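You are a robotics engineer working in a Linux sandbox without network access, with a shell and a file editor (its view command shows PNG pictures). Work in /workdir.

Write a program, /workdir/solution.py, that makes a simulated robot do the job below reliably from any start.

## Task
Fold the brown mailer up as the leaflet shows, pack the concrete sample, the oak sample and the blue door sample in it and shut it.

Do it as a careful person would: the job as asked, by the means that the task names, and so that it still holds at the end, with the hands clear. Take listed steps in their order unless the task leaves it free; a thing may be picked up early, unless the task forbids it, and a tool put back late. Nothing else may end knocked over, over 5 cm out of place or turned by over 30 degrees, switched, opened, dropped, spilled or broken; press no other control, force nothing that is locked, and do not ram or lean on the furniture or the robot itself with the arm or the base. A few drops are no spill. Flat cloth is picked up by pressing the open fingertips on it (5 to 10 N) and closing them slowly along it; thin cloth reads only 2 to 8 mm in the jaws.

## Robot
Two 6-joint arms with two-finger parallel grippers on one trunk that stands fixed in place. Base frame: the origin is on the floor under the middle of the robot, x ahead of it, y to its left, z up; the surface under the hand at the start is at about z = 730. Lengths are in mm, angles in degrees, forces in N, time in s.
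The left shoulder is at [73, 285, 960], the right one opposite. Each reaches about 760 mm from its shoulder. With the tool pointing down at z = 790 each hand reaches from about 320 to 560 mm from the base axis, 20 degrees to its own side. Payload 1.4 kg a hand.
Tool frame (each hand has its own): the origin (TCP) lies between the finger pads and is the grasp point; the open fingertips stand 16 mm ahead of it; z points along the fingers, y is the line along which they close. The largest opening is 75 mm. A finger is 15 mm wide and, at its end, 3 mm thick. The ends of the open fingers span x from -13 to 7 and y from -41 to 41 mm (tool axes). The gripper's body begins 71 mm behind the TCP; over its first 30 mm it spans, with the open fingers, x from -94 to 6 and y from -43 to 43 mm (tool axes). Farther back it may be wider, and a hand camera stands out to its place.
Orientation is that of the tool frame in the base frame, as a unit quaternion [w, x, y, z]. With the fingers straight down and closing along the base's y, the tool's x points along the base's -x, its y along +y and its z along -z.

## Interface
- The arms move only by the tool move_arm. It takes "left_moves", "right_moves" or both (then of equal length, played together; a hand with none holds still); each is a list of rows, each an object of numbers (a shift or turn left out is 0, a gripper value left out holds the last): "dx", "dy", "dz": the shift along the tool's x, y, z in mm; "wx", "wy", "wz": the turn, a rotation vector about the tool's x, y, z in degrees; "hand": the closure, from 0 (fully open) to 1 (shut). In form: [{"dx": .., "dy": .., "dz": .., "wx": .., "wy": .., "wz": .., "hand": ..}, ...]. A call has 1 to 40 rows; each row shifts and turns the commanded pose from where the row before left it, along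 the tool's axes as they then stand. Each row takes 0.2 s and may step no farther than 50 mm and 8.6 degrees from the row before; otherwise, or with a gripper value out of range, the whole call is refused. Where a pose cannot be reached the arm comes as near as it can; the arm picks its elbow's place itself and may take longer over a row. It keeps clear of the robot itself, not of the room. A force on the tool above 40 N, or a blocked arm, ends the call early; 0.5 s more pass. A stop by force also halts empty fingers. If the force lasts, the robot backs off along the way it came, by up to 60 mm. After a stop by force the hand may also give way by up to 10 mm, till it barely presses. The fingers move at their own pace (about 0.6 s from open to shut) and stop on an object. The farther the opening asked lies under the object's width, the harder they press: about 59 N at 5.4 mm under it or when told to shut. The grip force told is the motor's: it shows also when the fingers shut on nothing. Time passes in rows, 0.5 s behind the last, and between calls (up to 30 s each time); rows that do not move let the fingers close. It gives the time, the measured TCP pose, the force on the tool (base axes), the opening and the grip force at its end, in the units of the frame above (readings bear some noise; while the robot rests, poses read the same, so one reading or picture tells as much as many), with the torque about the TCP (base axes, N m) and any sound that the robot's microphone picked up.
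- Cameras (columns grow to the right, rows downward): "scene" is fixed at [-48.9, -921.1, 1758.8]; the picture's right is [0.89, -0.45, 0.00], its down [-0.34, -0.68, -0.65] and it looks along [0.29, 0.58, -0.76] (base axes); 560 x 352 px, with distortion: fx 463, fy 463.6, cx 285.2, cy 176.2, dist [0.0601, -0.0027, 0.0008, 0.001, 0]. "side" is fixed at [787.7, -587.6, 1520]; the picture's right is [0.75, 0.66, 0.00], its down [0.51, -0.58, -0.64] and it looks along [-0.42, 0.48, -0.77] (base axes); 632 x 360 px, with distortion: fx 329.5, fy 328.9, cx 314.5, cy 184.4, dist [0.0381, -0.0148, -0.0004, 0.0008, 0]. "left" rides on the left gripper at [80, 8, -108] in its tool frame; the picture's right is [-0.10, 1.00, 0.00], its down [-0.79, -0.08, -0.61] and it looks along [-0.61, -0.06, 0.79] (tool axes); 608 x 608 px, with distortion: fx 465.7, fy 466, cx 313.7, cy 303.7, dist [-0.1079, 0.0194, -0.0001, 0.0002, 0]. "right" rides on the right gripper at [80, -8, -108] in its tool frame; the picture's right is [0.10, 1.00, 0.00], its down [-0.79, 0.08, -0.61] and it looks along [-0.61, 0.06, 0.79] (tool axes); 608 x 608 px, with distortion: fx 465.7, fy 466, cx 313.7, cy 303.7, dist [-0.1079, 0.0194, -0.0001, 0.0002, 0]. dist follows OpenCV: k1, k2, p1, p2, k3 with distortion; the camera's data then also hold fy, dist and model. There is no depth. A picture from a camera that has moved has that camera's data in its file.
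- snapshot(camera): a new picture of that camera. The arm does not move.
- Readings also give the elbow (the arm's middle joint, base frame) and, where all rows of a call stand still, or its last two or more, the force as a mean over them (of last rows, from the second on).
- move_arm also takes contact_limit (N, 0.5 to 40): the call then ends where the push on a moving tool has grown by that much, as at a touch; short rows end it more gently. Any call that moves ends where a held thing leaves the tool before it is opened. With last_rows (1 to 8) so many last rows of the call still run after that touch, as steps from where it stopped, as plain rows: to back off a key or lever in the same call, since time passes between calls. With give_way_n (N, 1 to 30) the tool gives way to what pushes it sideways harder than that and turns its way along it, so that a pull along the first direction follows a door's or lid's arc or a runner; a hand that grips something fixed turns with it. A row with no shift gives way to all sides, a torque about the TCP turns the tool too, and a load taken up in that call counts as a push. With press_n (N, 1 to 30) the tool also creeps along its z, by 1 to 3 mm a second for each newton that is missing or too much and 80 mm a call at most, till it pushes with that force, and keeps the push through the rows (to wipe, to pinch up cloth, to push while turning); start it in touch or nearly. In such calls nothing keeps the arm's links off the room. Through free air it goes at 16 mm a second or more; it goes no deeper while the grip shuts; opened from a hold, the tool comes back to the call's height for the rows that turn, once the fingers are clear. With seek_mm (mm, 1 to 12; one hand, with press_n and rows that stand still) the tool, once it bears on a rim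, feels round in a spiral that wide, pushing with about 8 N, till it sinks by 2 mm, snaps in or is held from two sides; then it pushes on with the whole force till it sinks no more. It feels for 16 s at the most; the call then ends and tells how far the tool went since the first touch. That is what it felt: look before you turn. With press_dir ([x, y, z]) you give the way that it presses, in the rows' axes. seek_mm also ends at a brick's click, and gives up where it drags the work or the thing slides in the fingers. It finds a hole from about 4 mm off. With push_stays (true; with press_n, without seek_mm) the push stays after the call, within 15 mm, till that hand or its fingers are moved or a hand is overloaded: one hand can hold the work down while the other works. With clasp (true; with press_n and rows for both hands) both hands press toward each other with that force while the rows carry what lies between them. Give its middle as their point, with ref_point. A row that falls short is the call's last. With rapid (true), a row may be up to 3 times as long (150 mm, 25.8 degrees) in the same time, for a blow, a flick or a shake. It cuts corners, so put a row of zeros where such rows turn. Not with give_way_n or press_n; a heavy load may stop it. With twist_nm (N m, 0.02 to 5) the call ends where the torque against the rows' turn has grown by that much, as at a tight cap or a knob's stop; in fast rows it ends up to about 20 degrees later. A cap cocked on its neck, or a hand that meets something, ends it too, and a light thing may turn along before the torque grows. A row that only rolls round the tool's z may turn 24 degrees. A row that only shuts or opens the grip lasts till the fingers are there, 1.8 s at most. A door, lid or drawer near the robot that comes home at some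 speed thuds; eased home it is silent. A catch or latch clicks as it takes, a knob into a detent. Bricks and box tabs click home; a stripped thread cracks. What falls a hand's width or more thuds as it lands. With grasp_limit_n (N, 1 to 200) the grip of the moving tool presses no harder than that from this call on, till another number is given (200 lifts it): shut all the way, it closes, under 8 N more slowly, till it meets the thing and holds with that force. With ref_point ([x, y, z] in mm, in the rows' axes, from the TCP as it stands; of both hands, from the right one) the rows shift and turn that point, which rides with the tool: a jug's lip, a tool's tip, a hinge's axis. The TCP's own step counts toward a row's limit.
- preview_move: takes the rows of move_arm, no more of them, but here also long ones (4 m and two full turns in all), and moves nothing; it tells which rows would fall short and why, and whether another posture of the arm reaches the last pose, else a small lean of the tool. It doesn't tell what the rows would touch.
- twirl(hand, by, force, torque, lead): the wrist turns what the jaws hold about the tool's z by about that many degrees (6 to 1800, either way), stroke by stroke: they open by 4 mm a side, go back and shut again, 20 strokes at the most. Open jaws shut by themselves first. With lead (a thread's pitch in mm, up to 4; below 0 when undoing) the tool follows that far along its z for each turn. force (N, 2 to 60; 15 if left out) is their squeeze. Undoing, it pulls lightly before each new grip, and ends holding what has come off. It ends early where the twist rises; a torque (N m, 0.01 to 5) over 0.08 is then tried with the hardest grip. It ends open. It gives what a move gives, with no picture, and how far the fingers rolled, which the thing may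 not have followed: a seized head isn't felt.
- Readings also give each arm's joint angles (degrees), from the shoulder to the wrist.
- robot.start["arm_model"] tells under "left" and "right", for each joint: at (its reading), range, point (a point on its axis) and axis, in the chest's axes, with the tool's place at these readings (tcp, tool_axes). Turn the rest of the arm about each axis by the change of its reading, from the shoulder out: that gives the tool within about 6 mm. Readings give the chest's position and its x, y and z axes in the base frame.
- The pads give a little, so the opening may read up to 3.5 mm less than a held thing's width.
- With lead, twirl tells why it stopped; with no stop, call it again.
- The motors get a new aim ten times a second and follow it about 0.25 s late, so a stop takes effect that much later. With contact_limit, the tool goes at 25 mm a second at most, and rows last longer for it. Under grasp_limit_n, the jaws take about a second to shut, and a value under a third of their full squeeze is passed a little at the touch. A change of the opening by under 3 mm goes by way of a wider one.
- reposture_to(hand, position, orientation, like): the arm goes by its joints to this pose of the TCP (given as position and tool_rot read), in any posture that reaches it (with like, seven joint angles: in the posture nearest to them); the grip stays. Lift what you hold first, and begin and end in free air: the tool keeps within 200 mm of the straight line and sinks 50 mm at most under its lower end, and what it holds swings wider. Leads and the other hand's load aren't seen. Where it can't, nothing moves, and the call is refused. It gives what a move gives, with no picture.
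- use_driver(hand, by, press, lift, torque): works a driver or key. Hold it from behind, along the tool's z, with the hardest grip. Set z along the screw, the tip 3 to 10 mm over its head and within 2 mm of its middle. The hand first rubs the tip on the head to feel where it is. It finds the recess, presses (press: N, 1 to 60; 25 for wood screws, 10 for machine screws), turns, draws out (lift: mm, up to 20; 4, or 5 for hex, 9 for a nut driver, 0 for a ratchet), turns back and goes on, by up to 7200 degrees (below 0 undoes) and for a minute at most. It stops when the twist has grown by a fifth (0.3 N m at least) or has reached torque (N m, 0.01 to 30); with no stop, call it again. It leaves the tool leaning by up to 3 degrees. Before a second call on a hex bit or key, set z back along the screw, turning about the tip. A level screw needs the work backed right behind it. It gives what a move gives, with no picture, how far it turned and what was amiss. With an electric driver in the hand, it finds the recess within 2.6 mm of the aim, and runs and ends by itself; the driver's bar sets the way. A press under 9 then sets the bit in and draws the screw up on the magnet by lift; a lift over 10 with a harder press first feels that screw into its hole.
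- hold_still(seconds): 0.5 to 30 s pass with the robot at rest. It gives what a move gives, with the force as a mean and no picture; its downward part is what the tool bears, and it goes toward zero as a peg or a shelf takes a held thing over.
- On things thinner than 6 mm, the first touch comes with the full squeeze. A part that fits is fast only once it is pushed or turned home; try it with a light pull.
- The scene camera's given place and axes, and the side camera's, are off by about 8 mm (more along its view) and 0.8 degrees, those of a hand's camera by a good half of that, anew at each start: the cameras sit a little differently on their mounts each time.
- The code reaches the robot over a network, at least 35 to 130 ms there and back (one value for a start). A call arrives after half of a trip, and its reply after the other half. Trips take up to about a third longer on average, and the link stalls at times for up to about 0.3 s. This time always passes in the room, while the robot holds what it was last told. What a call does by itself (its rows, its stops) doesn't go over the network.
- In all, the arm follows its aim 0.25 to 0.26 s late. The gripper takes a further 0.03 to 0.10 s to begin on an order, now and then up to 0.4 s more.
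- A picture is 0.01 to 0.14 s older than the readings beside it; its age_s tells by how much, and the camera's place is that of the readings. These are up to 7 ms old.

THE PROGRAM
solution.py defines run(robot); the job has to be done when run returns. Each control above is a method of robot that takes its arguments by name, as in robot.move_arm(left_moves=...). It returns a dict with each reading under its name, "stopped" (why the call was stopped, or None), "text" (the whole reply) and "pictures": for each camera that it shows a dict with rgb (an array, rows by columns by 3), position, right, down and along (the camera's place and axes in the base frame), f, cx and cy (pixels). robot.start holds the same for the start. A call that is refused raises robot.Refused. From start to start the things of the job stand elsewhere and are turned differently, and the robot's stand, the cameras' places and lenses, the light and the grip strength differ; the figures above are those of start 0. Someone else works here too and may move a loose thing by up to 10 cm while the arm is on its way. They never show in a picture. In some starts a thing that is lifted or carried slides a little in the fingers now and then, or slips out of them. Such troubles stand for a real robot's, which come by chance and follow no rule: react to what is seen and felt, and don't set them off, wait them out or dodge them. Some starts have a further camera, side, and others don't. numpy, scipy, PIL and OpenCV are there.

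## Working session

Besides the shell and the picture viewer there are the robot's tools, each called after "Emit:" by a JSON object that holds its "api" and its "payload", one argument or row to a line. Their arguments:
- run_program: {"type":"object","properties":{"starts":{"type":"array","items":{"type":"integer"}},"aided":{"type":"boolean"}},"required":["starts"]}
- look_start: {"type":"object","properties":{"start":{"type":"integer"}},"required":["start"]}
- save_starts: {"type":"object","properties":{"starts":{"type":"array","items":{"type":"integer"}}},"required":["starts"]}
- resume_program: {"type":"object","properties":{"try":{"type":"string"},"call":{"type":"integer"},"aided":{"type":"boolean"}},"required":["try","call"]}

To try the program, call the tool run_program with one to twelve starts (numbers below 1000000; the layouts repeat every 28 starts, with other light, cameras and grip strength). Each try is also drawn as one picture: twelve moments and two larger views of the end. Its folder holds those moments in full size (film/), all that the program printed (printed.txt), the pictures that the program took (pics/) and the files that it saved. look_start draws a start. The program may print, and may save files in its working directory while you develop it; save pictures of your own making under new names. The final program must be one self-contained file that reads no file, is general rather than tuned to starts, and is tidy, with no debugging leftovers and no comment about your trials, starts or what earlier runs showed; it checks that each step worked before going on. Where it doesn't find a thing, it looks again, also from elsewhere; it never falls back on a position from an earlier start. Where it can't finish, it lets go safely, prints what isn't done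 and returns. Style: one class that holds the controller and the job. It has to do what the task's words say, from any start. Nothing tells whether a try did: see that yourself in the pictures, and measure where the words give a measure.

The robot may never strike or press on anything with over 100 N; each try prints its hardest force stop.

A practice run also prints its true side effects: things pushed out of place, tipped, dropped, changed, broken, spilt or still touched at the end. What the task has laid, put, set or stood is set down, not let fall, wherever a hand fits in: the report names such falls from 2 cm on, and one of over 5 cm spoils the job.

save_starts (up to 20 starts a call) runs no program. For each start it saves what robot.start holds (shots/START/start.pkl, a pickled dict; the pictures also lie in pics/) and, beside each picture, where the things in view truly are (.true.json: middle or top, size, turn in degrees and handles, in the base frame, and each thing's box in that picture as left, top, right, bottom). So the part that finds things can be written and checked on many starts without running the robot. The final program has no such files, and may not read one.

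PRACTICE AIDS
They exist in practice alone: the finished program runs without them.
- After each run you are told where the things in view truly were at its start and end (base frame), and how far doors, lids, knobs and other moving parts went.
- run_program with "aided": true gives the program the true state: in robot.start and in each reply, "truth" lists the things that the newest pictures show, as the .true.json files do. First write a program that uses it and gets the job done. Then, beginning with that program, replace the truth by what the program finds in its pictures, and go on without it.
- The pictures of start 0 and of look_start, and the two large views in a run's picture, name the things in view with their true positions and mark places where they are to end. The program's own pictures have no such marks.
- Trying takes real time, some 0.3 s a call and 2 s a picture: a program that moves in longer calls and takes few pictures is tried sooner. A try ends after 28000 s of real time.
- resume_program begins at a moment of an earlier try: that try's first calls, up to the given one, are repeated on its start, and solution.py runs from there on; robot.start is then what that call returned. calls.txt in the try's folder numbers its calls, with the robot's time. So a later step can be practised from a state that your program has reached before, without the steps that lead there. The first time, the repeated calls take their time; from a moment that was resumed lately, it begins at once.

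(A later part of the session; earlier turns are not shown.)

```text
truly, at the end (base frame, mm): brown mailer middle [390.0, -40.0, 731.0], turned -90.0 degrees; concrete sample middle [383.0, -93.0, 741.0], turned -90.0 degrees; brown mailer inside top [394.0, -40.0, 733.0], turned -90.0 degrees; oak sample middle [384.0, 25.0, 741.0], turned 84.0 degrees; blue door sample middle [386.0, -36.0, 741.0], turned 89.0 degrees; brown mailer left wall top middle [391.0, 61.0, 805.0], turned to 80.0 degrees (shut 90.0, open 0.0); brown mailer left front ear middle [355.0, 61.0, 768.0], turned to 89.5 degrees (shut 90.0, open 0.0); brown mailer right wall top middle [390.0, -140.0, 805.0], turned to 85.1 degrees (shut 90.0, open 0.0); brown mailer left lid wing middle [392.0, 53.0, 775.0], turned to 89.2 degrees (shut 90.0, open 0.0); brown mailer left outer wall middle [391.0, 64.0, 768.0], turned to 89.7 degrees (shut 90.0, open 0.0); brown mailer left inner wall middle [391.0, 57.0, 770.0], turned to 99.4 degrees (shut 90.0, open 0.0); brown mailer lid middle [391.0, -40.0, 802.0], turned to 91.2 degrees (shut 90.0, open 0.0); brown mailer right front ear middle [354.0, -140.0, 768.0], turned to 89.5 degrees (shut 90.0, open 0.0); brown mailer left back ear middle [424.0, 60.0, 766.0], turned to 89.6 degrees (shut 90.0, open 0.0); brown mailer front wall middle [327.0, -39.0, 768.0], turned to 86.5 degrees (shut 90.0, open 0.0); brown mailer tuck flap middle [331.0, -39.0, 767.0], turned to 88.4 degrees (shut 90.0, open 0.0)
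truly, parts that move: brown mailer front wall turns from 90 (shut) to 0 (open) degrees: 0 at the start, -0.1 to 144.6 on the way, 86.5 at the end; brown mailer right front ear turns from 90 (shut) to 0 (open) degrees: -0 at the start, -22 to 153.5 on the way, 89.5 at the end; brown mailer left front ear turns from 90 (shut) to 0 (open) degrees: -0 at the start, -22 to 151.9 on the way, 89.5 at the end; brown mailer right outer wall turns from 90 (shut) to 0 (open) degrees: 0 at the start, -0.1 to 90.3 on the way, 89.6 at the end; brown mailer left outer wall turns from 90 (shut) to 0 (open) degrees: 0 at the start, -0.1 to 90.3 on the way, 89.7 at the end; brown mailer right wall top turns from 90 (shut) to 0 (open) degrees: 0 at the start, -0.1 to 97.6 on the way, 85.1 at the end; brown mailer back wall turns from 90 (shut) to 0 (open) degrees: -0 at the start, -0 to 91.1 on the way, 91 at the end; brown mailer left wall top turns from 90 (shut) to 0 (open) degrees: 0 at the start, -0.9 to 90.6 on the way, 80 at the end
The mailer is folded, packed and shut.
t1155 {'front': 86, 'Rfe': 90, 'Lfe': 90, 'Ro': 90, 'Lo': 90, 'Rt': 85, 'back': 91, 'Lt': 80, 'Ri': 94, 'Rbe': 90, 'Lbe': 90, 'Rw': 90, 'Li': 99, 'Lw': 89, 'lid': 91, 'tuck': 88}

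start 47: the program ran to its end; ended at 1154 s after 608 calls; force stops 0; side effects: none; picture: runs/069_start47/film.png
truly, at the start (base frame, mm): brown mailer middle [431.0, -119.0, 731.0], turned -110.0 degrees; concrete sample middle [376.0, 306.0, 738.0], turned -140.0 degrees; brown mailer inside top [435.0, -120.0, 733.0], turned -110.0 degrees; oak sample middle [504.0, 248.0, 738.0], turned 136.0 degrees; blue door sample middle [634.0, 187.0, 738.0], turned 118.0 degrees; brown mailer front wall middle [339.0, -86.0, 731.0], turned to 0.0 degrees (shut 90.0, open 0.0); brown mailer right front ear middle [297.0, -206.0, 731.0], turned to -0.0 degrees (shut 90.0, open 0.0); brown mailer left front ear middle [383.0, 34.0, 731.0], turned to -0.0 degrees (shut 90.0, open 0.0); brown mailer right outer wall middle [384.0, -250.0, 731.0], turned to -0.0 degrees (shut 90.0, open 0.0); spout bush middle [350.0, 425.0, 747.0], turned -90.0 degrees; brown mailer left outer wall middle [478.0, 13.0, 731.0], turned to 0.0 degrees (shut 90.0, open 0.0); brown mailer right wall top middle [370.0, -288.0, 731.0], turned to 0.0 degrees (shut 90.0, open 0.0); brown mailer left inner wall middle [505.0, 88.0, 731.0], turned to 0.0 degrees (shut 90.0, open 0.0); brown mailer back wall middle [523.0, -152.0, 731.0], turned to -0.0 degrees (shut 90.0, open 0.0); brown mailer left wall top middle [492.0, 51.0, 731.0], turned to 0.0 degrees (shut 90.0, open 0.0); spout trim ring middle [420.0, 425.0, 736.0], turned -90.0 degrees
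truly, at the end (base frame, mm): brown mailer middle [387.0, -41.0, 731.0], turned -90.0 degrees; concrete sample middle [382.0, -100.0, 741.0], turned -87.0 degrees; brown mailer inside top [391.0, -41.0, 733.0], turned -90.0 degrees; oak sample middle [381.0, 17.0, 741.0], turned 84.0 degrees; blue door sample middle [375.0, -42.0, 741.0], turned 91.0 degrees; brown mailer left wall top middle [386.0, 60.0, 805.0], turned to 82.7 degrees (shut 90.0, open 0.0); brown mailer left front ear middle [350.0, 59.0, 769.0], turned to 89.5 degrees (shut 90.0, open 0.0); brown mailer left lid wing middle [388.0, 51.0, 775.0], turned to 91.1 degrees (shut 90.0, open 0.0); brown mailer right wall top middle [388.0, -141.0, 805.0], turned to 83.2 degrees (shut 90.0, open 0.0); brown mailer left outer wall middle [386.0, 63.0, 768.0], turned to 89.7 degrees (shut 90.0, open 0.0); brown mailer left inner wall middle [386.0, 56.0, 769.0], turned to 96.7 degrees (shut 90.0, open 0.0); brown mailer lid middle [387.0, -41.0, 802.0], turned to 91.2 degrees (shut 90.0, open 0.0); brown mailer left back ear middle [420.0, 60.0, 766.0], turned to 89.6 degrees (shut 90.0, open 0.0); brown mailer right front ear middle [351.0, -141.0, 769.0], turned to 89.5 degrees (shut 90.0, open 0.0); brown mailer front wall middle [323.0, -41.0, 768.0], turned to 85.9 degrees (shut 90.0, open 0.0); brown mailer tuck flap middle [328.0, -41.0, 767.0], turned to 88.4 degrees (shut 90.0, open 0.0)
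truly, parts that move: brown mailer front wall turns from 90 (shut) to 0 (open) degrees: 0 at the start, 0 to 146 on the way, 85.9 at the end; brown mailer right front ear turns from 90 (shut) to 0 (open) degrees: -0 at the start, -25.9 to 153.4 on the way, 89.5 at the end; brown mailer left front ear turns from 90 (shut) to 0 (open) degrees: -0 at the start, -25.9 to 151.8 on the way, 89.5 at the end; brown mailer right outer wall turns from 90 (shut) to 0 (open) degrees: -0 at the start, -0.5 to 90.3 on the way, 89.7 at the end; brown mailer left outer wall turns from 90 (shut) to 0 (open) degrees: 0 at the start, -0.3 to 90.3 on the way, 89.7 at the end; brown mailer right wall top turns from 90 (shut) to 0 (open) degrees: 0 at the start, -0.1 to 99 on the way, 83.2 at the end; brown mailer left inner wall turns from 90 (shut) to 0 (open) degrees: 0 at the start, 0 to 111.3 on the way, 96.7 at the end; brown mailer back wall turns from 90 (shut) to 0 (open) degrees: -0 at the start, -0.1 to 91.1 on the way, 91 at the end
The mailer is folded, packed and shut.
t1154 {'Lfe': 90, 'Li': 97, 'Lt': 83, 'Lo': 90, 'Ri': 96, 'Rt': 83, 'Rfe': 90, 'Ro': 90, 'Rbe': 90, 'front': 86, 'Lbe': 90, 'back': 91, 'Lw': 91, 'lid': 91, 'Rw': 92, 'tuck': 88}

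start 49: the program ran to its end; ended at 1234 s after 685 calls; force stops 0; side effects: none; picture: runs/069_start49/film.png
truly, at the start (base frame, mm): brown mailer middle [475.0, -92.0, 731.0], turned -134.0 degrees; concrete sample middle [354.0, 264.0, 738.0], turned -168.0 degrees; brown mailer inside top [478.0, -94.0, 733.0], turned -134.0 degrees; oak sample middle [621.0, 198.0, 738.0], turned -32.0 degrees; blue door sample middle [478.0, 176.0, 738.0], turned -69.0 degrees; brown mailer right outer wall middle [377.0, -192.0, 731.0], turned to -0.0 degrees (shut 90.0, open 0.0); brown mailer right front ear middle [317.0, -115.0, 731.0], turned to -0.0 degrees (shut 90.0, open 0.0); brown mailer right wall top middle [349.0, -220.0, 731.0], turned to 0.0 degrees (shut 90.0, open 0.0); brown mailer right inner wall middle [322.0, -248.0, 731.0], turned to 0.0 degrees (shut 90.0, open 0.0); brown mailer front wall middle [405.0, -23.0, 731.0], turned to 0.0 degrees (shut 90.0, open 0.0); brown mailer right back ear middle [455.0, -251.0, 731.0], turned to 0.0 degrees (shut 90.0, open 0.0); brown mailer back wall middle [545.0, -160.0, 731.0], turned to -0.0 degrees (shut 90.0, open 0.0); spout bush middle [350.0, 425.0, 747.0], turned -90.0 degrees; brown mailer left front ear middle [495.0, 67.0, 731.0], turned to -0.0 degrees (shut 90.0, open 0.0); brown mailer right lid wing middle [531.0, -313.0, 731.0], turned to 0.0 degrees (shut 90.0, open 0.0); spout trim ring middle [420.0, 425.0, 736.0], turned -90.0 degrees
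truly, at the end (base frame, mm): brown mailer middle [388.0, -42.0, 731.0], turned -90.0 degrees; concrete sample middle [386.0, -103.0, 741.0], turned -84.0 degrees; oak sample middle [389.0, 19.0, 741.0], turned -95.0 degrees; blue door sample middle [385.0, -43.0, 741.0], turned -90.0 degrees; brown mailer left wall top middle [388.0, 58.0, 805.0], turned to 81.2 degrees (shut 90.0, open 0.0); brown mailer left front ear middle [351.0, 58.0, 768.0], turned to 89.5 degrees (shut 90.0, open 0.0); brown mailer right wall top middle [388.0, -142.0, 805.0], turned to 83.8 degrees (shut 90.0, open 0.0); brown mailer left lid wing middle [389.0, 50.0, 775.0], turned to 89.2 degrees (shut 90.0, open 0.0); brown mailer left outer wall middle [388.0, 61.0, 768.0], turned to 89.7 degrees (shut 90.0, open 0.0); brown mailer left inner wall middle [388.0, 54.0, 770.0], turned to 98.1 degrees (shut 90.0, open 0.0); brown mailer lid middle [388.0, -42.0, 802.0], turned to 91.2 degrees (shut 90.0, open 0.0); brown mailer right front ear middle [351.0, -142.0, 768.0], turned to 89.5 degrees (shut 90.0, open 0.0); brown mailer left back ear middle [421.0, 58.0, 766.0], turned to 89.6 degrees (shut 90.0, open 0.0); brown mailer right outer wall middle [388.0, -146.0, 768.0], turned to 89.7 degrees (shut 90.0, open 0.0); brown mailer right lid wing middle [389.0, -134.0, 775.0], turned to 89.8 degrees (shut 90.0, open 0.0); brown mailer front wall middle [324.0, -42.0, 768.0], turned to 86.2 degrees (shut 90.0, open 0.0)
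truly, parts that move: brown mailer right outer wall turns from 90 (shut) to 0 (open) degrees: -0 at the start, -0.7 to 90.3 on the way, 89.7 at the end; brown mailer right front ear turns from 90 (shut) to 0 (open) degrees: -0 at the start, -27.9 to 152.9 on the way, 89.5 at the end; brown mailer right wall top turns from 90 (shut) to 0 (open) degrees: 0 at the start, -0.1 to 99.3 on the way, 83.8 at the end; brown mailer right inner wall turns from 90 (shut) to 0 (open) degrees: 0 at the start, -0.1 to 109.7 on the way, 95.6 at the end; brown mailer front wall turns from 90 (shut) to 0 (open) degrees: 0 at the start, -0.1 to 147.1 on the way, 86.2 at the end; brown mailer right back ear turns from 90 (shut) to 0 (open) degrees: 0 at the start, -1.2 to 152.8 on the way, 89.6 at the end; brown mailer back wall turns from 90 (shut) to 0 (open) degrees: -0 at the start, -0 to 91.1 on the way, 91 at the end; brown mailer left front ear turns from 90 (shut) to 0 (open) degrees: -0 at the start, -27.9 to 151.5 on the way, 89.5 at the end
While I tried to pack the samples: the fingers missed the blue sample
The mailer is folded, packed and shut.
t1234 {'Ro': 90, 'Rfe': 90, 'Rt': 84, 'Ri': 96, 'front': 86, 'Rbe': 90, 'back': 91, 'Rw': 90, 'Lfe': 90, 'Lo': 90, 'lid': 91, 'Lt': 81, 'Lbe': 90, 'Li': 98, 'tuck': 88, 'Lw': 89}

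start 51: the program ran to its end; ended at 879 s after 477 calls; force stops 0; side effects: none; picture: runs/069_start51/film.png
truly, at the start (base frame, mm): brown mailer middle [404.0, -186.0, 731.0], turned -155.0 degrees; concrete sample middle [251.0, 102.0, 738.0], turned -29.0 degrees; brown mailer inside top [406.0, -190.0, 733.0], turned -155.0 degrees; oak sample middle [550.0, 175.0, 738.0], turned -23.0 degrees; blue door sample middle [396.0, 81.0, 738.0], turned -168.0 degrees; swivel spout middle [459.0, 337.0, 842.0], turned 50.0 degrees; soap pump middle [340.0, 375.0, 778.0], turned -90.0 degrees; soap pump flange middle [270.0, 375.0, 760.0], turned -90.0 degrees; brown mailer front wall middle [363.0, -97.0, 731.0], turned to 0.0 degrees (shut 90.0, open 0.0); brown mailer right front ear middle [248.0, -153.0, 731.0], turned to -0.0 degrees (shut 90.0, open 0.0); brown mailer right outer wall middle [278.0, -245.0, 731.0], turned to -0.0 degrees (shut 90.0, open 0.0); spout trim ring middle [320.0, 275.0, 736.0], turned -90.0 degrees; spout bush middle [250.0, 275.0, 747.0], turned -90.0 degrees; brown mailer right wall top middle [242.0, -262.0, 731.0], turned to 0.0 degrees (shut 90.0, open 0.0); soap nozzle middle [411.0, 261.0, 742.0], turned 80.0 degrees; brown mailer right inner wall middle [206.0, -279.0, 731.0], turned to 0.0 degrees (shut 90.0, open 0.0)
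truly, at the end (base frame, mm): brown mailer middle [294.0, -287.0, 731.0], turned -52.0 degrees; concrete sample middle [455.0, 209.0, 738.0], turned 76.0 degrees; brown mailer inside top [298.0, -284.0, 733.0], turned -52.0 degrees; oak sample middle [546.0, 190.0, 738.0], turned -102.0 degrees; blue door sample middle [361.0, 210.0, 738.0], turned -107.0 degrees; brown mailer tuck flap middle [404.0, -201.0, 943.0], turned to 9.6 degrees (shut 90.0, open 0.0); brown mailer lid middle [381.0, -219.0, 855.0], turned to -1.0 degrees (shut 90.0, open 0.0); brown mailer right lid wing middle [455.0, -313.0, 855.0], turned to -1.4 degrees (shut 90.0, open 0.0); brown mailer left lid wing middle [308.0, -125.0, 855.0], turned to -1.3 degrees (shut 90.0, open 0.0); brown mailer right inner wall middle [367.0, -380.0, 806.0], turned to 77.6 degrees (shut 90.0, open 0.0); brown mailer front wall middle [243.0, -327.0, 768.0], turned to 84.5 degrees (shut 90.0, open 0.0); brown mailer right front ear middle [327.0, -389.0, 769.0], turned to 87.7 degrees (shut 90.0, open 0.0); brown mailer right wall top middle [388.0, -407.0, 790.0], turned to 33.4 degrees (shut 90.0, open 0.0); brown mailer right back ear middle [395.0, -337.0, 774.0], turned to 87.0 degrees (shut 90.0, open 0.0); brown mailer left front ear middle [202.0, -229.0, 769.0], turned to 83.6 degrees (shut 90.0, open 0.0); brown mailer back wall middle [353.0, -241.0, 766.0], turned to 69.1 degrees (shut 90.0, open 0.0)
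truly, parts that move: brown mailer front wall turns from 90 (shut) to 0 (open) degrees: 0 at the start, -0.1 to 145.2 on the way, 84.5 at the end; brown mailer right front ear turns from 90 (shut) to 0 (open) degrees: -0 at the start, -23.8 to 150.7 on the way, 87.7 at the end; brown mailer right outer wall turns from 90 (shut) to 0 (open) degrees: -0 at the start, -0.6 to 90.5 on the way, 88.8 at the end; brown mailer right wall top turns from 90 (shut) to 0 (open) degrees: 0 at the start, -0.1 to 66.2 on the way, 33.4 at the end; brown mailer right inner wall turns from 90 (shut) to 0 (open) degrees: 0 at the start, 0 to 138.7 on the way, 77.6 at the end; brown mailer right back ear turns from 90 (shut) to 0 (open) degrees: 0 at the start, -1.2 to 152.6 on the way, 87 at the end; brown mailer right lid wing turns from 90 (shut) to 0 (open) degrees: 0 at the start, -5.8 to 0.3 on the way, -1.4 at the end; brown mailer back wall turns from 90 (shut) to 0 (open) degrees: -0 at the start, -0 to 92.2 on the way, 69.1 at the end
While I tried to roll the right side wall: a place is out of reach
While I tried to roll the right side wall: a place is out of reach
Stopped: I could not roll the right side wall. Not done: folding the mailer, packing the samples, shutting the mailer.
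t878 {'Rt': 33, 'Rbe': 87, 'Ro': 89, 'Ri': 78, 'Rw': -1, 'Rfe': 88, 'back': 69, 'front': 84, 'Lfe': 84, 'Lt': 1, 'Li': 14, 'Lbe': 82, 'lid': -1, 'tuck': 10, 'Lw': -1}

start 53: the program ran to its end; ended at 1128 s after 603 calls; force stops 0; side effects: none; picture: runs/069_start53/film.png
truly, at the start (base frame, mm): brown mailer middle [409.0, -272.0, 731.0], turned -156.0 degrees; concrete sample middle [289.0, 223.0, 738.0], turned 34.0 degrees; brown mailer inside top [410.0, -276.0, 733.0], turned -156.0 degrees; oak sample middle [318.0, 38.0, 738.0], turned -122.0 degrees; blue door sample middle [454.0, 40.0, 738.0], turned -79.0 degrees; brown mailer right front ear middle [253.0, -236.0, 731.0], turned to -0.0 degrees (shut 90.0, open 0.0); brown mailer front wall middle [369.0, -183.0, 731.0], turned to 0.0 degrees (shut 90.0, open 0.0); brown mailer right outer wall middle [281.0, -329.0, 731.0], turned to -0.0 degrees (shut 90.0, open 0.0); brown mailer right wall top middle [244.0, -346.0, 731.0], turned to 0.0 degrees (shut 90.0, open 0.0); brown mailer right inner wall middle [208.0, -361.0, 731.0], turned to 0.0 degrees (shut 90.0, open 0.0); brown mailer right back ear middle [331.0, -413.0, 731.0], turned to 0.0 degrees (shut 90.0, open 0.0); brown mailer back wall middle [448.0, -362.0, 731.0], turned to -0.0 degrees (shut 90.0, open 0.0); brown mailer left front ear middle [486.0, -132.0, 731.0], turned to -0.0 degrees (shut 90.0, open 0.0); brown mailer left outer wall middle [536.0, -216.0, 731.0], turned to 0.0 degrees (shut 90.0, open 0.0); brown mailer left back ear middle [564.0, -309.0, 731.0], turned to 0.0 degrees (shut 90.0, open 0.0); brown mailer left wall top middle [573.0, -199.0, 731.0], turned to 0.0 degrees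 (shut 90.0, open 0.0)
truly, at the end (base frame, mm): brown mailer middle [395.0, -37.0, 731.0], turned -91.0 degrees; concrete sample middle [391.0, -98.0, 741.0], turned 94.0 degrees; brown mailer inside top [399.0, -37.0, 733.0], turned -91.0 degrees; oak sample middle [393.0, 23.0, 741.0], turned -93.0 degrees; blue door sample middle [391.0, -38.0, 741.0], turned -90.0 degrees; brown mailer left wall top middle [397.0, 64.0, 805.0], turned to 83.9 degrees (shut 90.0, open 0.0); brown mailer left front ear middle [361.0, 64.0, 768.0], turned to 89.5 degrees (shut 90.0, open 0.0); brown mailer left lid wing middle [398.0, 55.0, 775.0], turned to 91.9 degrees (shut 90.0, open 0.0); brown mailer right wall top middle [393.0, -137.0, 805.0], turned to 83.5 degrees (shut 90.0, open 0.0); brown mailer left outer wall middle [397.0, 67.0, 768.0], turned to 89.7 degrees (shut 90.0, open 0.0); brown mailer left inner wall middle [397.0, 60.0, 769.0], turned to 95.5 degrees (shut 90.0, open 0.0); brown mailer lid middle [395.0, -37.0, 802.0], turned to 91.2 degrees (shut 90.0, open 0.0); brown mailer left back ear middle [430.0, 63.0, 766.0], turned to 89.6 degrees (shut 90.0, open 0.0); brown mailer right front ear middle [357.0, -136.0, 768.0], turned to 89.5 degrees (shut 90.0, open 0.0); brown mailer front wall middle [331.0, -35.0, 768.0], turned to 86.3 degrees (shut 90.0, open 0.0); brown mailer tuck flap middle [336.0, -36.0, 767.0], turned to 88.4 degrees (shut 90.0, open 0.0)
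truly, parts that move: brown mailer right front ear turns from 90 (shut) to 0 (open) degrees: -0 at the start, -26.2 to 148.5 on the way, 89.5 at the end; brown mailer front wall turns from 90 (shut) to 0 (open) degrees: 0 at the start, 0 to 146.2 on the way, 86.3 at the end; brown mailer right outer wall turns from 90 (shut) to 0 (open) degrees: -0 at the start, -0.1 to 90.3 on the way, 89.6 at the end; brown mailer right wall top turns from 90 (shut) to 0 (open) degrees: 0 at the start, -0.1 to 98.6 on the way, 83.5 at the end; brown mailer right inner wall turns from 90 (shut) to 0 (open) degrees: 0 at the start, -0.1 to 109.1 on the way, 95.9 at the end; brown mailer right back ear turns from 90 (shut) to 0 (open) degrees: 0 at the start, -1.2 to 154.2 on the way, 89.6 at the end; brown mailer back wall turns from 90 (shut) to 0 (open) degrees: -0 at the start, -0.1 to 91.1 on the way, 91 at the end; brown mailer left front ear turns from 90 (shut) to 0 (open) degrees: -0 at the start, -26.2 to 151.7 on the way, 89.5 at the end
The mailer is folded, packed and shut.
t1128 {'front': 86, 'Ro': 90, 'Rt': 84, 'Lfe': 90, 'Rfe': 90, 'Ri': 96, 'Rbe': 90, 'back': 91, 'Rw': 92, 'Lo': 90, 'lid': 91, 'Lt': 84, 'Lbe': 90, 'Li': 96, 'Lw': 92, 'tuck': 88}

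start 56: the program ran to its end; ended at 1165 s after 624 calls; force stops 1, the hardest at 40 N; side effects: none; picture: runs/069_start56/film.png
truly, at the start (base frame, mm): brown mailer middle [299.0, -319.0, 731.0], turned -90.0 degrees; concrete sample middle [238.0, 81.0, 738.0], turned -58.0 degrees; brown mailer inside top [303.0, -319.0, 733.0], turned -90.0 degrees; oak sample middle [533.0, 192.0, 738.0], turned 119.0 degrees; blue door sample middle [241.0, -21.0, 738.0], turned -65.0 degrees; brown mailer left inner wall middle [299.0, -100.0, 731.0], turned to 0.0 degrees (shut 90.0, open 0.0); brown mailer left wall top middle [299.0, -140.0, 731.0], turned to 0.0 degrees (shut 90.0, open 0.0); brown mailer left outer wall middle [299.0, -179.0, 731.0], turned to 0.0 degrees (shut 90.0, open 0.0); brown mailer front wall middle [201.0, -319.0, 731.0], turned to 0.0 degrees (shut 90.0, open 0.0); brown mailer left front ear middle [202.0, -192.0, 731.0], turned to -0.0 degrees (shut 90.0, open 0.0); brown mailer back wall middle [397.0, -320.0, 731.0], turned to -0.0 degrees (shut 90.0, open 0.0); brown mailer left back ear middle [395.0, -192.0, 731.0], turned to 0.0 degrees (shut 90.0, open 0.0); brown mailer right outer wall middle [299.0, -459.0, 731.0], turned to 0.0 degrees (shut 90.0, open 0.0); brown mailer right front ear middle [202.0, -447.0, 731.0], turned to -0.0 degrees (shut 90.0, open 0.0); brown mailer lid middle [493.0, -320.0, 731.0], turned to -0.0 degrees (shut 90.0, open 0.0); brown mailer right back ear middle [395.0, -447.0, 731.0], turned to 0.0 degrees (shut 90.0, open 0.0)
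truly, at the end (base frame, mm): brown mailer middle [390.0, -45.0, 731.0], turned -92.0 degrees; concrete sample middle [380.0, -102.0, 741.0], turned 91.0 degrees; brown mailer inside top [394.0, -45.0, 733.0], turned -92.0 degrees; oak sample middle [390.0, 18.0, 741.0], turned 81.0 degrees; blue door sample middle [383.0, -44.0, 741.0], turned 86.0 degrees; brown mailer left wall top middle [394.0, 55.0, 805.0], turned to 83.1 degrees (shut 90.0, open 0.0); brown mailer left front ear middle [359.0, 57.0, 768.0], turned to 89.5 degrees (shut 90.0, open 0.0); brown mailer right wall top middle [386.0, -145.0, 805.0], turned to 85.9 degrees (shut 90.0, open 0.0); brown mailer left lid wing middle [395.0, 47.0, 775.0], turned to 89.2 degrees (shut 90.0, open 0.0); brown mailer left outer wall middle [395.0, 59.0, 768.0], turned to 89.7 degrees (shut 90.0, open 0.0); brown mailer left inner wall middle [394.0, 51.0, 769.0], turned to 96.3 degrees (shut 90.0, open 0.0); brown mailer lid middle [391.0, -45.0, 802.0], turned to 91.2 degrees (shut 90.0, open 0.0); swivel spout middle [409.0, 387.0, 842.0], turned 50.0 degrees; brown mailer left back ear middle [428.0, 54.0, 766.0], turned to 89.6 degrees (shut 90.0, open 0.0); brown mailer front wall middle [327.0, -42.0, 768.0], turned to 86.6 degrees (shut 90.0, open 0.0); brown mailer right front ear middle [350.0, -143.0, 768.0], turned to 89.5 degrees (shut 90.0, open 0.0)
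truly, parts that move: brown mailer left inner wall turns from 90 (shut) to 0 (open) degrees: 0 at the start, -0.2 to 111.9 on the way, 96.3 at the end; brown mailer left wall top turns from 90 (shut) to 0 (open) degrees: 0 at the start, -1 to 99.2 on the way, 83.1 at the end; brown mailer left outer wall turns from 90 (shut) to 0 (open) degrees: 0 at the start, -0.1 to 90.3 on the way, 89.7 at the end; brown mailer front wall turns from 90 (shut) to 0 (open) degrees: 0 at the start, 0 to 147.2 on the way, 86.6 at the end; brown mailer left front ear turns from 90 (shut) to 0 (open) degrees: -0 at the start, -27.9 to 152.4 on the way, 89.5 at the end; brown mailer back wall turns from 90 (shut) to 0 (open) degrees: -0 at the start, -0.1 to 91.1 on the way, 91 at the end; brown mailer left back ear turns from 90 (shut) to 0 (open) degrees: 0 at the start, -3.5 to 153.7 on the way, 89.6 at the end; brown mailer right outer wall turns from 90 (shut) to 0 (open) degrees: 0 at the start, -0.1 to 90.3 on the way, 89.6 at the end
While I tried to move the mailer: stopped in row 28 (right hand): the force on the tool passed its limit at 40 N (the readings are from after the stop); the commanded pose is now the measured one
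The mailer is folded, packed and shut.
t1165 {'Li': 96, 'Lt': 83, 'Lo': 90, 'Lfe': 90, 'Lbe': 90, 'front': 87, 'back': 91, 'Ro': 90, 'Rfe': 90, 'Lw': 89, 'lid': 91, 'Rbe': 90, 'tuck': 88, 'Rw': 92, 'Rt': 86, 'Ri': 94}

start 78: the program ran to its end; ended at 1096 s after 607 calls; force stops 0; side effects: none; picture: runs/069_start78/film.png
truly, at the start (base frame, mm): brown mailer middle [412.0, -156.0, 731.0], turned -141.0 degrees; concrete sample middle [260.0, 51.0, 738.0], turned -126.0 degrees; brown mailer inside top [415.0, -160.0, 733.0], turned -141.0 degrees; oak sample middle [255.0, 200.0, 738.0], turned -137.0 degrees; blue door sample middle [487.0, 205.0, 738.0], turned 34.0 degrees; brown mailer front wall middle [350.0, -81.0, 731.0], turned to 0.0 degrees (shut 90.0, open 0.0); brown mailer right outer wall middle [304.0, -245.0, 731.0], turned to 0.0 degrees (shut 90.0, open 0.0); brown mailer right front ear middle [252.0, -162.0, 731.0], turned to -0.0 degrees (shut 90.0, open 0.0); brown mailer back wall middle [474.0, -233.0, 731.0], turned to -0.0 degrees (shut 90.0, open 0.0); brown mailer right wall top middle [273.0, -270.0, 731.0], turned to 0.0 degrees (shut 90.0, open 0.0); brown mailer right back ear middle [374.0, -312.0, 731.0], turned to 0.0 degrees (shut 90.0, open 0.0); brown mailer left front ear middle [450.0, -1.0, 731.0], turned to -0.0 degrees (shut 90.0, open 0.0); brown mailer left outer wall middle [521.0, -68.0, 731.0], turned to 0.0 degrees (shut 90.0, open 0.0); brown mailer right inner wall middle [242.0, -295.0, 731.0], turned to 0.0 degrees (shut 90.0, open 0.0); brown mailer left back ear middle [572.0, -151.0, 731.0], turned to 0.0 degrees (shut 90.0, open 0.0); brown mailer left wall top middle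 [552.0, -43.0, 731.0], turned to 0.0 degrees (shut 90.0, open 0.0)
truly, at the end (base frame, mm): brown mailer middle [390.0, -45.0, 731.0], turned -89.0 degrees; concrete sample middle [382.0, -106.0, 741.0], turned -89.0 degrees; brown mailer inside top [394.0, -45.0, 733.0], turned -89.0 degrees; oak sample middle [392.0, 16.0, 741.0], turned -95.0 degrees; blue door sample middle [388.0, -45.0, 741.0], turned 90.0 degrees; brown mailer left wall top middle [389.0, 55.0, 805.0], turned to 83.5 degrees (shut 90.0, open 0.0); brown mailer left front ear middle [353.0, 54.0, 768.0], turned to 89.5 degrees (shut 90.0, open 0.0); brown mailer right wall top middle [391.0, -146.0, 805.0], turned to 84.4 degrees (shut 90.0, open 0.0); brown mailer left lid wing middle [390.0, 47.0, 775.0], turned to 89.3 degrees (shut 90.0, open 0.0); brown mailer left outer wall middle [389.0, 58.0, 768.0], turned to 89.7 degrees (shut 90.0, open 0.0); brown mailer left inner wall middle [389.0, 51.0, 769.0], turned to 95.9 degrees (shut 90.0, open 0.0); brown mailer right front ear middle [355.0, -146.0, 768.0], turned to 89.5 degrees (shut 90.0, open 0.0); brown mailer lid middle [390.0, -45.0, 802.0], turned to 91.2 degrees (shut 90.0, open 0.0); brown mailer left back ear middle [422.0, 55.0, 766.0], turned to 89.6 degrees (shut 90.0, open 0.0); swivel spout middle [409.0, 387.0, 842.0], turned 50.0 degrees; brown mailer right outer wall middle [391.0, -149.0, 768.0], turned to 89.7 degrees (shut 90.0, open 0.0)
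truly, parts that move: brown mailer front wall turns from 90 (shut) to 0 (open) degrees: 0 at the start, -0.1 to 146.7 on the way, 86.1 at the end; brown mailer right outer wall turns from 90 (shut) to 0 (open) degrees: 0 at the start, -0.1 to 90.3 on the way, 89.7 at the end; brown mailer right front ear turns from 90 (shut) to 0 (open) degrees: -0 at the start, -27.9 to 150.1 on the way, 89.5 at the end; brown mailer back wall turns from 90 (shut) to 0 (open) degrees: -0 at the start, -0 to 91.1 on the way, 91 at the end; brown mailer right wall top turns from 90 (shut) to 0 (open) degrees: 0 at the start, 0 to 99.3 on the way, 84.4 at the end; brown mailer right back ear turns from 90 (shut) to 0 (open) degrees: 0 at the start, -1.2 to 153.6 on the way, 89.6 at the end; brown mailer left front ear turns from 90 (shut) to 0 (open) degrees: -0 at the start, -27.9 to 152.5 on the way, 89.5 at the end; brown mailer left outer wall turns from 90 (shut) to 0 (open) degrees: 0 at the start, -0.1 to 90.3 on the way, 89.7 at the end
The mailer is folded, packed and shut.
t1096 {'front': 86, 'Ro': 90, 'Rfe': 90, 'back': 91, 'Rt': 84, 'Rbe': 90, 'Lfe': 90, 'Lo': 90, 'Ri': 95, 'Lbe': 90, 'Lt': 84, 'Rw': 91, 'Li': 96, 'Lw': 89, 'lid': 91, 'tuck': 88}
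```

```bash
cd /workdir/runs; awk '/STEP roll the right/{f=1} f' 069_start44/log.txt | cut -c1-175 | head -62
```

```text
722 STEP roll the right side wall
725    roll_side>grip_ear>fly l(6 102 121) e(1 2 0) F(-0 2 -0) w52  
726    roll_side>grip_ear l(43 100 50) e(-0 0 1) F(-4 3 0) w52  
728    roll_side>grip_ear l(44 100 51) e(1 -0 1) F(-1 -0 2) w2 Lbe=90 
730    roll_side>grip_ear l(26 103 34) e(-4 3 -8) F(-5 1 25) w2 box(-1 -1 -0) back=86 
734    roll_side>tip_lid_back>fly r(1 -54 132) e(-0 1 1) F(-1 -1 1) w0  
736    roll_side>tip_lid_back r(100 -53 133) e(1 2 2) F(-3 1 2) w0 box(12 -7 7) back=87 Lbe=84 lid=-14 tuck=14 
739      
740    roll_side>tip_lid_back r(15 -55 142) e(1 -0 -1) F(3 1 -1) w0 lid=-1 
744    look>park>watch_from r(-154 -173 329) e(-1 -1 -2) F(-1 -0 -1) w75 back=88 
744 LOOK 21 [ 449.2 -134.5    6.7] off [-1.5 -2.4  0.3] n [0.2] Lfe=83-11 front=85+6 back=88+3 Li=15+3 Lbe=84+6 lid=-1-5 tuck=14+3
744 MISS fly right [ 482. -412.  778.] 4.6 [-30.  77.  36.  86.  43. -42.]
748    roll_side>slip_under>fly r(-1 -279 51) e(-0 -1 3) F(2 -1 -1) w0 box(-1 -2 0)  
750    roll_side>slip_under r(1 -264 13) e(1 -1 2) F(1 -2 1) w0  
752    roll_side>slip_under r(1 -241 5) e(1 -4 0) F(4 -8 2) w0 back=89 
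753    roll_side>steer>glide r(-1 -239 21) e(-0 -2 -3) F(3 -2 -1) w0 Ro=4 Rt=2 Ri=18 
756    roll_side>steer>glide r(4 -214 77) e(-0 -1 -1) F(-0 -1 -3) w0 Ro=20 Rt=8 Ri=27 back=90 
758    roll_side>steer>glide r(9 -165 112) e(1 1 2) F(2 -3 -1) w0 Ro=46 Rt=9 Ri=30 
760    roll_side>steer>glide r(10 -122 117) e(0 4 5) F(2 -2 0) w0 Ro=71 Rt=8 Ri=27 
762    roll_side>steer>glide r(11 -100 104) e(-1 1 -0) F(1 -2 1) w6 Ro=88 Rt=6 Ri=23 Rbe=90 
764    roll_side>steer>glide r(13 -96 94) e(-2 2 1) F(-0 -0 3) w31 Ro=90 Rt=13 Ri=35 Rfe=90 
765    roll_side>steer>glide r(14 -90 77) e(-2 -2 -4) F(0 -0 2) w42 Rt=42 Ri=40 
766    roll_side>steer>glide r(18 -87 62) e(3 -6 -1) F(-1 0 2) w46 Rt=67 
768    roll_side>steer>glide r(17 -85 50) e(3 -5 0) F(-0 0 1) w45 Rt=71 Ri=56 
770    roll_side>steer>glide r(18 -85 40) e(5 -1 4) F(2 -0 1) w40 Rt=79 Ri=63 Lbe=85 
771    roll_side>steer>glide r(15 -88 29) e(3 3 2) F(0 -1 2) w33 Rt=82 Ri=73 back=91 
772    roll_side>lock r(15 -95 28) e(5 5 2) F(0 0 1) w33 Ri=78 
774    roll_side>lock r(14 -99 28) e(4 0 2) F(-1 -0 2) w8 Rt=68 Ri=112 
775    roll_side>lock r(15 -99 23) e(5 0 3) F(-1 0 6) w9 Rt=69 Ri=111 
777    roll_side>lock r(12 -99 21) e(2 1 1) F(-2 0 2) w11 Ri=109 
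778    roll_side>lock r(12 -99 23) e(2 1 -0) F(2 -0 -2) w11 box(-2 -1 -2)  
779    roll_side>lock r(12 -100 23) e(2 -0 -0) F(1 -1 0) w9 Ri=111 
780    roll_side>lock r(11 -99 20) e(1 0 3) F(-7 0 14) w9  
782    roll_side>lock r(13 -98 21) e(3 1 4) F(-2 0 6) w11 Ri=109 
783    roll_side>lock r(13 -99 22) e(3 0 2) F(1 -0 -1) w11  
784    roll_side>lock r(13 -99 22) e(3 1 2) F(2 1 -0) w9 Ri=111 
786    roll_side>lock r(12 -99 19) e(2 0 5) F(-6 -1 24) w9  
787    roll_side>lock r(14 -100 20) e(4 -0 6) F(-8 -1 21) w11 Ri=109 
788    roll_side>lock r(12 -99 23) e(2 0 -0) F(0 0 -2) w11  
790    roll_side>lock r(12 -100 24) e(2 -0 1) F(2 0 -0) w9 Ri=111 
791    roll_side>lock r(12 -99 20) e(2 1 3) F(-7 -0 16) w8  
792    roll_side>lock r(13 -99 21) e(3 1 4) F(-2 -1 6) w11 Ri=110 
794    lock>brace r(13 -99 22) e(3 1 1) F(-1 1 0) w9 Ri=111 
796    lock>brace r(7 -99 17) e(-3 0 -3) F(-0 1 22) w9 Rt=70 Ri=110 
797    roll_side>let_go l(29 101 41) e(0 -1 -2) F(1 -0 -1) w2  
798    roll_side>let_go l(29 101 42) e(0 -1 -1) F(1 -2 -2) w30  
800    roll_side>let_go>lift_off l(-39 108 109) e(-0 -2 -0) F(1 -3 -0) w30  
802    roll_side>let_go r(13 -100 22) e(3 -0 2) F(0 0 -1) w9  
803    roll_side>let_go r(13 -98 22) e(3 1 2) F(-1 -0 0) w30 Rt=69 
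804    roll_side>let_go>lift_off r(-49 -99 92) e(2 1 -1) F(2 0 -0) w30  
807    look>park>watch_from l(-147 281 328) e(-0 -0 -0) F(1 -0 1) w75  
811    look>park>watch_from r(-185 -148 330) e(0 -0 -0) F(-1 1 -1) w75 Li=14 
812 LOOK 22 [ 448.5 -135.2    5.2] off [-2.5 -0.6 -0.2] n [0.3] Lfe=83-11 front=85+1 Ro=90+1 Rt=69+15 Ri=110-12 Rfe=90-1 Rbe=90-0 back=91+1 Li=14+3 Lbe=85+4 lid=-1-2 tuck=14+3
812 STEP roll the right side wall
812 STEP move the mailer
816    carry>fly r(-68 -57 113) e(-1 -1 -0) F(-1 0 0) w49 box(-3 -1 -0)  
817    carry r(-64 -28 45) e(0 0 1) F(-0 -0 1) w49  
818    carry r(-64 -27 44) e(-0 1 -0) F(-2 -1 1) w2 box(0 -1 -0) front=87 back=90 
822    carry r(-82 -15 44) e(2 0 0) F(1 -0 -0) w2 box(-16 7 -5) front=86 Ro=51 Rt=44 Ri=66 Rfe=88 Rbe=89 back=75 
823    carry r(-63 -28 44) e(1 -0 -0) F(-0 0 0) w49 box(2 0 0)  
825    carry>lift_off r(-68 -55 108) e(-1 -1 -1) F(0 0 -1) w49  
827    look>park>watch_from r(-147 -173 330) e(0 -0 -1) F(1 -1 1) w75  
```

```bash
cd /workdir/runs && awk '/STEP roll the right/{f=1} f' 069_start51/log.txt | cut -c1-175 | head -48
```

```text
700 STEP roll the right side wall
702    roll_side>grip_ear>fly l(7 99 121) e(0 -1 0) F(-3 4 0) w52  
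704    roll_side>grip_ear l(44 100 52) e(-0 0 2) F(-3 3 0) w52  
705    roll_side>grip_ear l(45 100 52) e(0 -0 2) F(2 -4 2) w2 Lbe=90 
708    roll_side>grip_ear l(23 104 33) e(-7 4 -10) F(-7 2 25) w2 box(0 -2 0) back=89 
711    roll_side>tip_lid_back>fly r(1 -55 131) e(0 -0 -1) F(-1 -1 2) w0 back=91 lid=10 
713    roll_side>tip_lid_back r(99 -54 131) e(-1 1 0) F(-3 -0 1) w0 box(33 -14 16) Lbe=74 lid=2 tuck=9 
716     Lbe=73 lid=3 
717    roll_side>tip_lid_back r(13 -54 141) e(-1 1 -2) F(3 1 -1) w0 back=92 lid=5 Lw=-2 
721    look>park>watch_from r(-153 -167 325) e(0 -0 -0) F(-1 1 -1) w75  
721 LOOK 21 [ 468.7 -140.2   17.8] off [-1.8 -3.5  0.2] n [0.6] back=92+6 front=85+4 Lfe=84-11 Lbe=73+2 lid=5-22 tuck=9+4
721 MISS fly right [ 554. -406.  778.] 32.9 [-25.  84.  18.  83.  46. -40.]
724    withdraw>let_go l(27 108 43) e(-1 0 0) F(2 -4 0) w2 box(-2 -3 -1) tilt1 back=90 Lbe=74 
725    withdraw>let_go l(28 109 42) e(-1 1 -1) F(0 -2 -2) w12 back=78 Lbe=73 lid=8 Lw=-1 
727    withdraw>let_go>lift_off l(-36 127 109) e(0 -1 -1) F(-0 -1 -0) w12  
729    look>park>watch_from l(-108 322 330) e(-1 0 1) F(-0 -1 -2) w75  
730 LOOK 22 [ 468.9 -139.4   17.2] off [-1.7 -2.2 -0.2] n [0.3] Rt=1-5 Rbe=89+5 Ro=0-1 Ri=14+6 Rfe=88+2 back=78+1 front=85-0 Lfe=84-11 lid=8-2 tuck=9+4
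730 STEP roll the right side wall
730 STEP move the mailer
734    carry>fly r(-68 -56 113) e(-1 -0 -0) F(-3 -1 1) w49  
735    carry r(-62 -28 45) e(1 -0 1) F(-0 0 1) w49  
736    carry r(-63 -28 44) e(1 -0 0) F(1 -1 0) w2 box(1 -2 -0) back=76 front=87 
740    carry r(-101 12 44) e(2 -0 0) F(1 0 1) w2 box(-32 19 -17) back=75 front=86 
741    carry r(-64 -28 44) e(-0 -0 -0) F(2 -0 -0) w50 box(3 -1 0)  
742    carry>lift_off r(-68 -54 108) e(-1 -0 -1) F(1 0 -2) w50  
744    look>park>watch_from r(-149 -167 324) e(-1 0 -1) F(1 0 -0) w75  
745 LOOK 23 [ 434.9 -128.5    0.4] off [-1.9 -2.5 -0.4] n [0.1] Rt=1-5 Rbe=89+5 Ri=14+6 back=75+1 front=86+1 Lfe=84-11 tuck=9+4
748    roll_side>grip_ear>fly l(-6 99 116) e(1 -1 3) F(2 -1 -0) w52 box(-2 -3 -0)  
750    roll_side>grip_ear l(38 100 49) e(-1 0 1) F(-2 2 1) w52  
751    roll_side>grip_ear l(38 99 49) e(-0 -1 1) F(-1 1 0) w2 front=85 Lbe=90 lid=9 
754    roll_side>grip_ear l(23 104 32) e(-7 4 -10) F(-7 2 25) w2 box(1 -2 1) back=88 
757    roll_side>tip_lid_back>fly r(2 -55 131) e(1 0 -0) F(0 -0 2) w0 back=89 
759    roll_side>tip_lid_back r(99 -55 130) e(-1 0 -1) F(-4 -1 1) w0 box(31 -14 16) Lbe=75 lid=4 
762      
763    roll_side>tip_lid_back r(15 -55 143) e(1 -0 -0) F(2 -0 -0) w0 back=90 lid=8 Lw=-2 
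767    look>park>watch_from r(-154 -167 326) e(-0 1 1) F(1 -1 0) w75  
767 LOOK 24 [ 467.3 -137.5   15.6] off [-2.5 -4.   0.4] n [0.7] Rt=1-5 Rbe=89+6 Ri=14+6 back=90+4 front=85+2 Lfe=84-11 Lbe=75+3 lid=8-7 tuck=9+4
767 MISS fly right [ 542. -406.  778.] 26.2 [-26.  85.  18.  86.  45. -41.]
770    withdraw>let_go l(27 107 41) e(0 1 -2) F(-1 1 -1) w2 box(-2 -3 0)  
771    withdraw>let_go l(27 106 42) e(-0 -0 -1) F(-1 3 1) w12 back=78 Lw=-1 
772    withdraw>let_go>lift_off l(-39 124 110) e(-2 0 0) F(3 -3 -1) w12  
775    look>park>watch_from l(-119 312 329) e(0 -3 0) F(0 -1 -1) w75  
776 LOOK 25 [ 467.8 -138.1   15.7] off [-2.5 -2.3  0.3] n [0.3] Rt=1-3 Rbe=89+6 Ro=0-1 Ri=14+5 Rfe=88+2 back=78+1 front=85-1 Lfe=84-11 Lbe=75+3 lid=8-2 tuck=9+4
776 STEP roll the right side wall
776 STEP move the mailer
780    carry>fly r(-66 -56 114) e(1 -0 1) F(1 0 1) w49  
781    carry r(-63 -28 45) e(1 0 1) F(0 -0 0) w49  
782    carry r(-64 -28 45) e(-0 -0 1) F(-0 -0 0) w2 box(1 -2 0) back=76 front=86 
```

```bash
cd /workdir/runs && for r in 06[789]_*; do echo -n "$r "; grep -m1 -B2 -E "roll_side>tip_lid_back r" $r/log.txt | sed -E 's/^[0-9]+ +roll_side>//; s/tip_lid_back//; s/grip_ear//; s/>fly r\([^)]*\) e\([^)]*\) F\([^)]*\) w0//' | tr '\n' ' ' | cut -c1-230; grep -A3 -m1 -E "roll_side>tip_lid_back r" $r/log.txt | tail -2 | grep -o "lid=[-0-9]*" | tr '\n' ' '; echo; done | grep "e(" 
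```

```text
067_start29  l(27 103 35) e(-4 3 -8) F(-5 3 25) w2 Lbe=91 back=86      r(101 -53 134) e(1 2 3) F(-4 0 1) w0 box(3 -4 1) Lbe=88 lid=-24 tuck=14  
067_start30  l(26 101 34) e(-5 1 -8) F(-3 2 22) w2 box(3 -5 0) back=86   Rfe=88   r(101 -53 133) e(2 2 2) F(-4 -0 3) w0 box(14 -10 6) Lbe=85 lid=-15 tuck=14  
067_start31  l(25 103 34) e(-5 3 -8) F(-4 1 22) w2 box(-1 -0 -1) Lbe=91 back=86   back=87   r(102 -54 135) e(2 1 3) F(-4 -0 3) w0 box(8 -5 4) Lbe=87 lid=-20 tuck=13  
067_start34  l(25 102 34) e(-6 2 -8) F(-6 3 25) w2 box(-2 4 -1) back=86 Lbe=91   back=87   r(101 -53 134) e(1 2 2) F(-4 0 2) w0 box(6 -0 3) lid=-20 Lbe=87 tuck=13  
067_start35  l(26 103 33) e(-5 3 -10) F(-3 2 22) w2 Lbe=90 back=86      r(102 -54 135) e(2 1 4) F(-3 1 4) w0 box(6 -5 2) Lbe=88 lid=-21 tuck=11  
067_start36  l(27 102 36) e(-4 2 -7) F(-3 2 24) w2 box(0 -1 0) back=86      r(102 -53 136) e(2 2 5) F(-5 0 4) w0 box(6 -4 3) back=87 Lbe=87 lid=-19 tuck=14  
067_start37  l(26 102 35) e(-4 2 -8) F(-5 3 23) w2 box(2 3 0) back=86      r(101 -53 134) e(1 2 3) F(-5 -1 3) w0 box(11 -2 5) Lbe=86 lid=-16 tuck=14  
067_start39  l(26 102 34) e(-4 2 -9) F(-6 3 25) w2 box(2 5 -0) back=86 Lbe=91   back=87   r(100 -54 134) e(0 1 3) F(-5 -0 3) w0 box(11 -1 5) Lbe=87 lid=-17 tuck=14  
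068_start32  l(26 103 34) e(-5 3 -9) F(-6 4 25) w2 box(-2 2 -0) back=86   Lbe=91   r(101 -54 135) e(1 1 4) F(-3 0 4) w0 box(5 -3 4) Lbe=87 lid=-19 tuck=14  
068_start33  l(26 103 36) e(-5 3 -7) F(-6 3 25) w2 box(1 0 1) back=86      r(100 -53 133) e(-0 2 1) F(-5 -0 3) w0 box(11 -4 6) Lbe=85 lid=-16 tuck=14  
068_start38  l(26 101 33) e(-5 1 -9) F(-4 1 22) w2 box(1 3 -0) back=86      r(100 -53 135) e(-0 2 4) F(-4 -0 2) w0 box(9 -2 5) Lbe=86 lid=-17 tuck=14  
068_start40  l(25 102 34) e(-5 2 -9) F(-5 3 24) w2 box(1 2 -1) Lbe=91 back=86      r(100 -53 134) e(-0 2 3) F(-4 -0 2) w0 box(11 -3 5) Lbe=86 back=87 lid=-16 tuck=14  
068_start52  l(25 101 34) e(-5 1 -9) F(-6 3 25) w2 back=86      r(101 -53 134) e(1 2 3) F(-4 1 2) w0 box(10 -5 5) Lbe=86 lid=-18 tuck=14  
068_start54  l(25 105 34) e(-6 5 -9) F(-5 3 25) w2 box(3 2 1) back=86      r(101 -53 136) e(1 2 5) F(-3 2 5) w0 box(8 -1 4) lid=-20 tuck=15 Lbe=87  
068_start55  l(27 103 36) e(-4 3 -7) F(-5 3 25) w2 box(-2 3 -0) back=86 Lbe=91      r(101 -54 133) e(1 1 2) F(-3 0 3) w0 box(6 -1 4) Lbe=87 lid=-20 tuck=14  
068_start65  l(25 103 32) e(-6 3 -11) F(-6 2 25) w2 back=86      r(102 -52 134) e(2 3 3) F(-5 -1 3) w0 box(5 -5 4) Lbe=87 lid=-22 tuck=14  
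068_start67  l(26 102 35) e(-4 2 -8) F(-4 1 24) w2 box(-1 3 -0) back=87   Rfe=88   r(100 -53 133) e(0 2 2) F(-4 0 4) w0 box(10 -3 6) Lbe=85 lid=-18 tuck=15  
069_start41  l(25 103 34) e(-5 3 -9) F(-5 3 25) w2 box(1 -6 1) back=86      r(101 -53 134) e(1 2 3) F(-3 0 3) w0 box(3 -7 2) Lbe=89 lid=-23 tuck=14  
069_start42  l(26 104 34) e(-5 4 -9) F(-5 2 24) w2 box(-3 -1 -0) back=86      r(99 -53 135) e(-0 2 4) F(-4 0 4) w0 box(5 -5 4) Lbe=86 lid=-18 tuck=13  
069_start43  l(26 106 36) e(-4 6 -7) F(-3 1 25) w2 back=86   box(-2 -8 -0)    r(102 -53 135) e(2 2 4) F(-4 0 4) w0 box(7 -13 5) back=87 Lbe=86 lid=-18 tuck=15  
069_start44  l(26 103 34) e(-4 3 -8) F(-5 1 25) w2 box(-1 -1 -0) back=86      r(100 -53 133) e(1 2 2) F(-3 1 2) w0 box(12 -7 7) back=87 Lbe=84 lid=-14 tuck=14  
069_start45  l(28 102 35) e(-3 2 -7) F(-4 2 23) w2 box(-2 1 -0) back=87      r(100 -53 133) e(-0 2 2) F(-4 -0 2) w0 box(9 -5 6) lid=-15 tuck=14 Lbe=84  
069_start46  l(26 104 34) e(-4 4 -8) F(-5 1 24) w2 back=86      r(101 -54 133) e(1 1 2) F(-4 -1 2) w0 box(11 -2 6) Lbe=85 lid=-14 tuck=14  
069_start47  l(26 103 34) e(-5 3 -9) F(-5 2 23) w2 box(-3 -2 -1) back=87   Rfe=89   r(102 -54 133) e(2 1 2) F(-5 -1 4) w0 box(4 -5 3) Lbe=87 lid=-22 tuck=13  
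069_start49  l(26 103 34) e(-5 3 -9) F(-3 3 24) w2 box(2 -1 0) back=87      r(100 -54 131) e(-0 1 0) F(-4 -0 3) w0 box(16 -8 7) lid=-13 Lbe=83 tuck=14  
069_start51  l(23 104 33) e(-7 4 -10) F(-7 2 25) w2 box(0 -2 0) back=89   back=91 lid=10   r(99 -54 131) e(-1 1 0) F(-3 -0 1) w0 box(33 -14 16) Lbe=74 lid=2 tuck=9  
069_start53  l(25 101 35) e(-5 1 -8) F(-5 2 24) w2 box(-0 5 -0) back=86      r(101 -53 134) e(1 2 3) F(-3 1 3) w0 box(8 1 4) lid=-19 Lbe=87 tuck=14  
069_start56  l(27 103 35) e(-4 3 -8) F(-3 1 23) w2 Lbe=91 back=87      r(101 -53 134) e(1 2 3) F(-4 1 3) w0 box(4 -7 4) Lbe=86 lid=-20 tuck=14  
069_start78  l(26 103 35) e(-4 3 -7) F(-4 1 25) w2 box(-0 -3 0) back=86   Lbe=91   r(101 -55 135) e(1 0 4) F(-5 1 3) w0 box(6 -6 3) back=87 Lbe=88 lid=-21 tuck=14  
```

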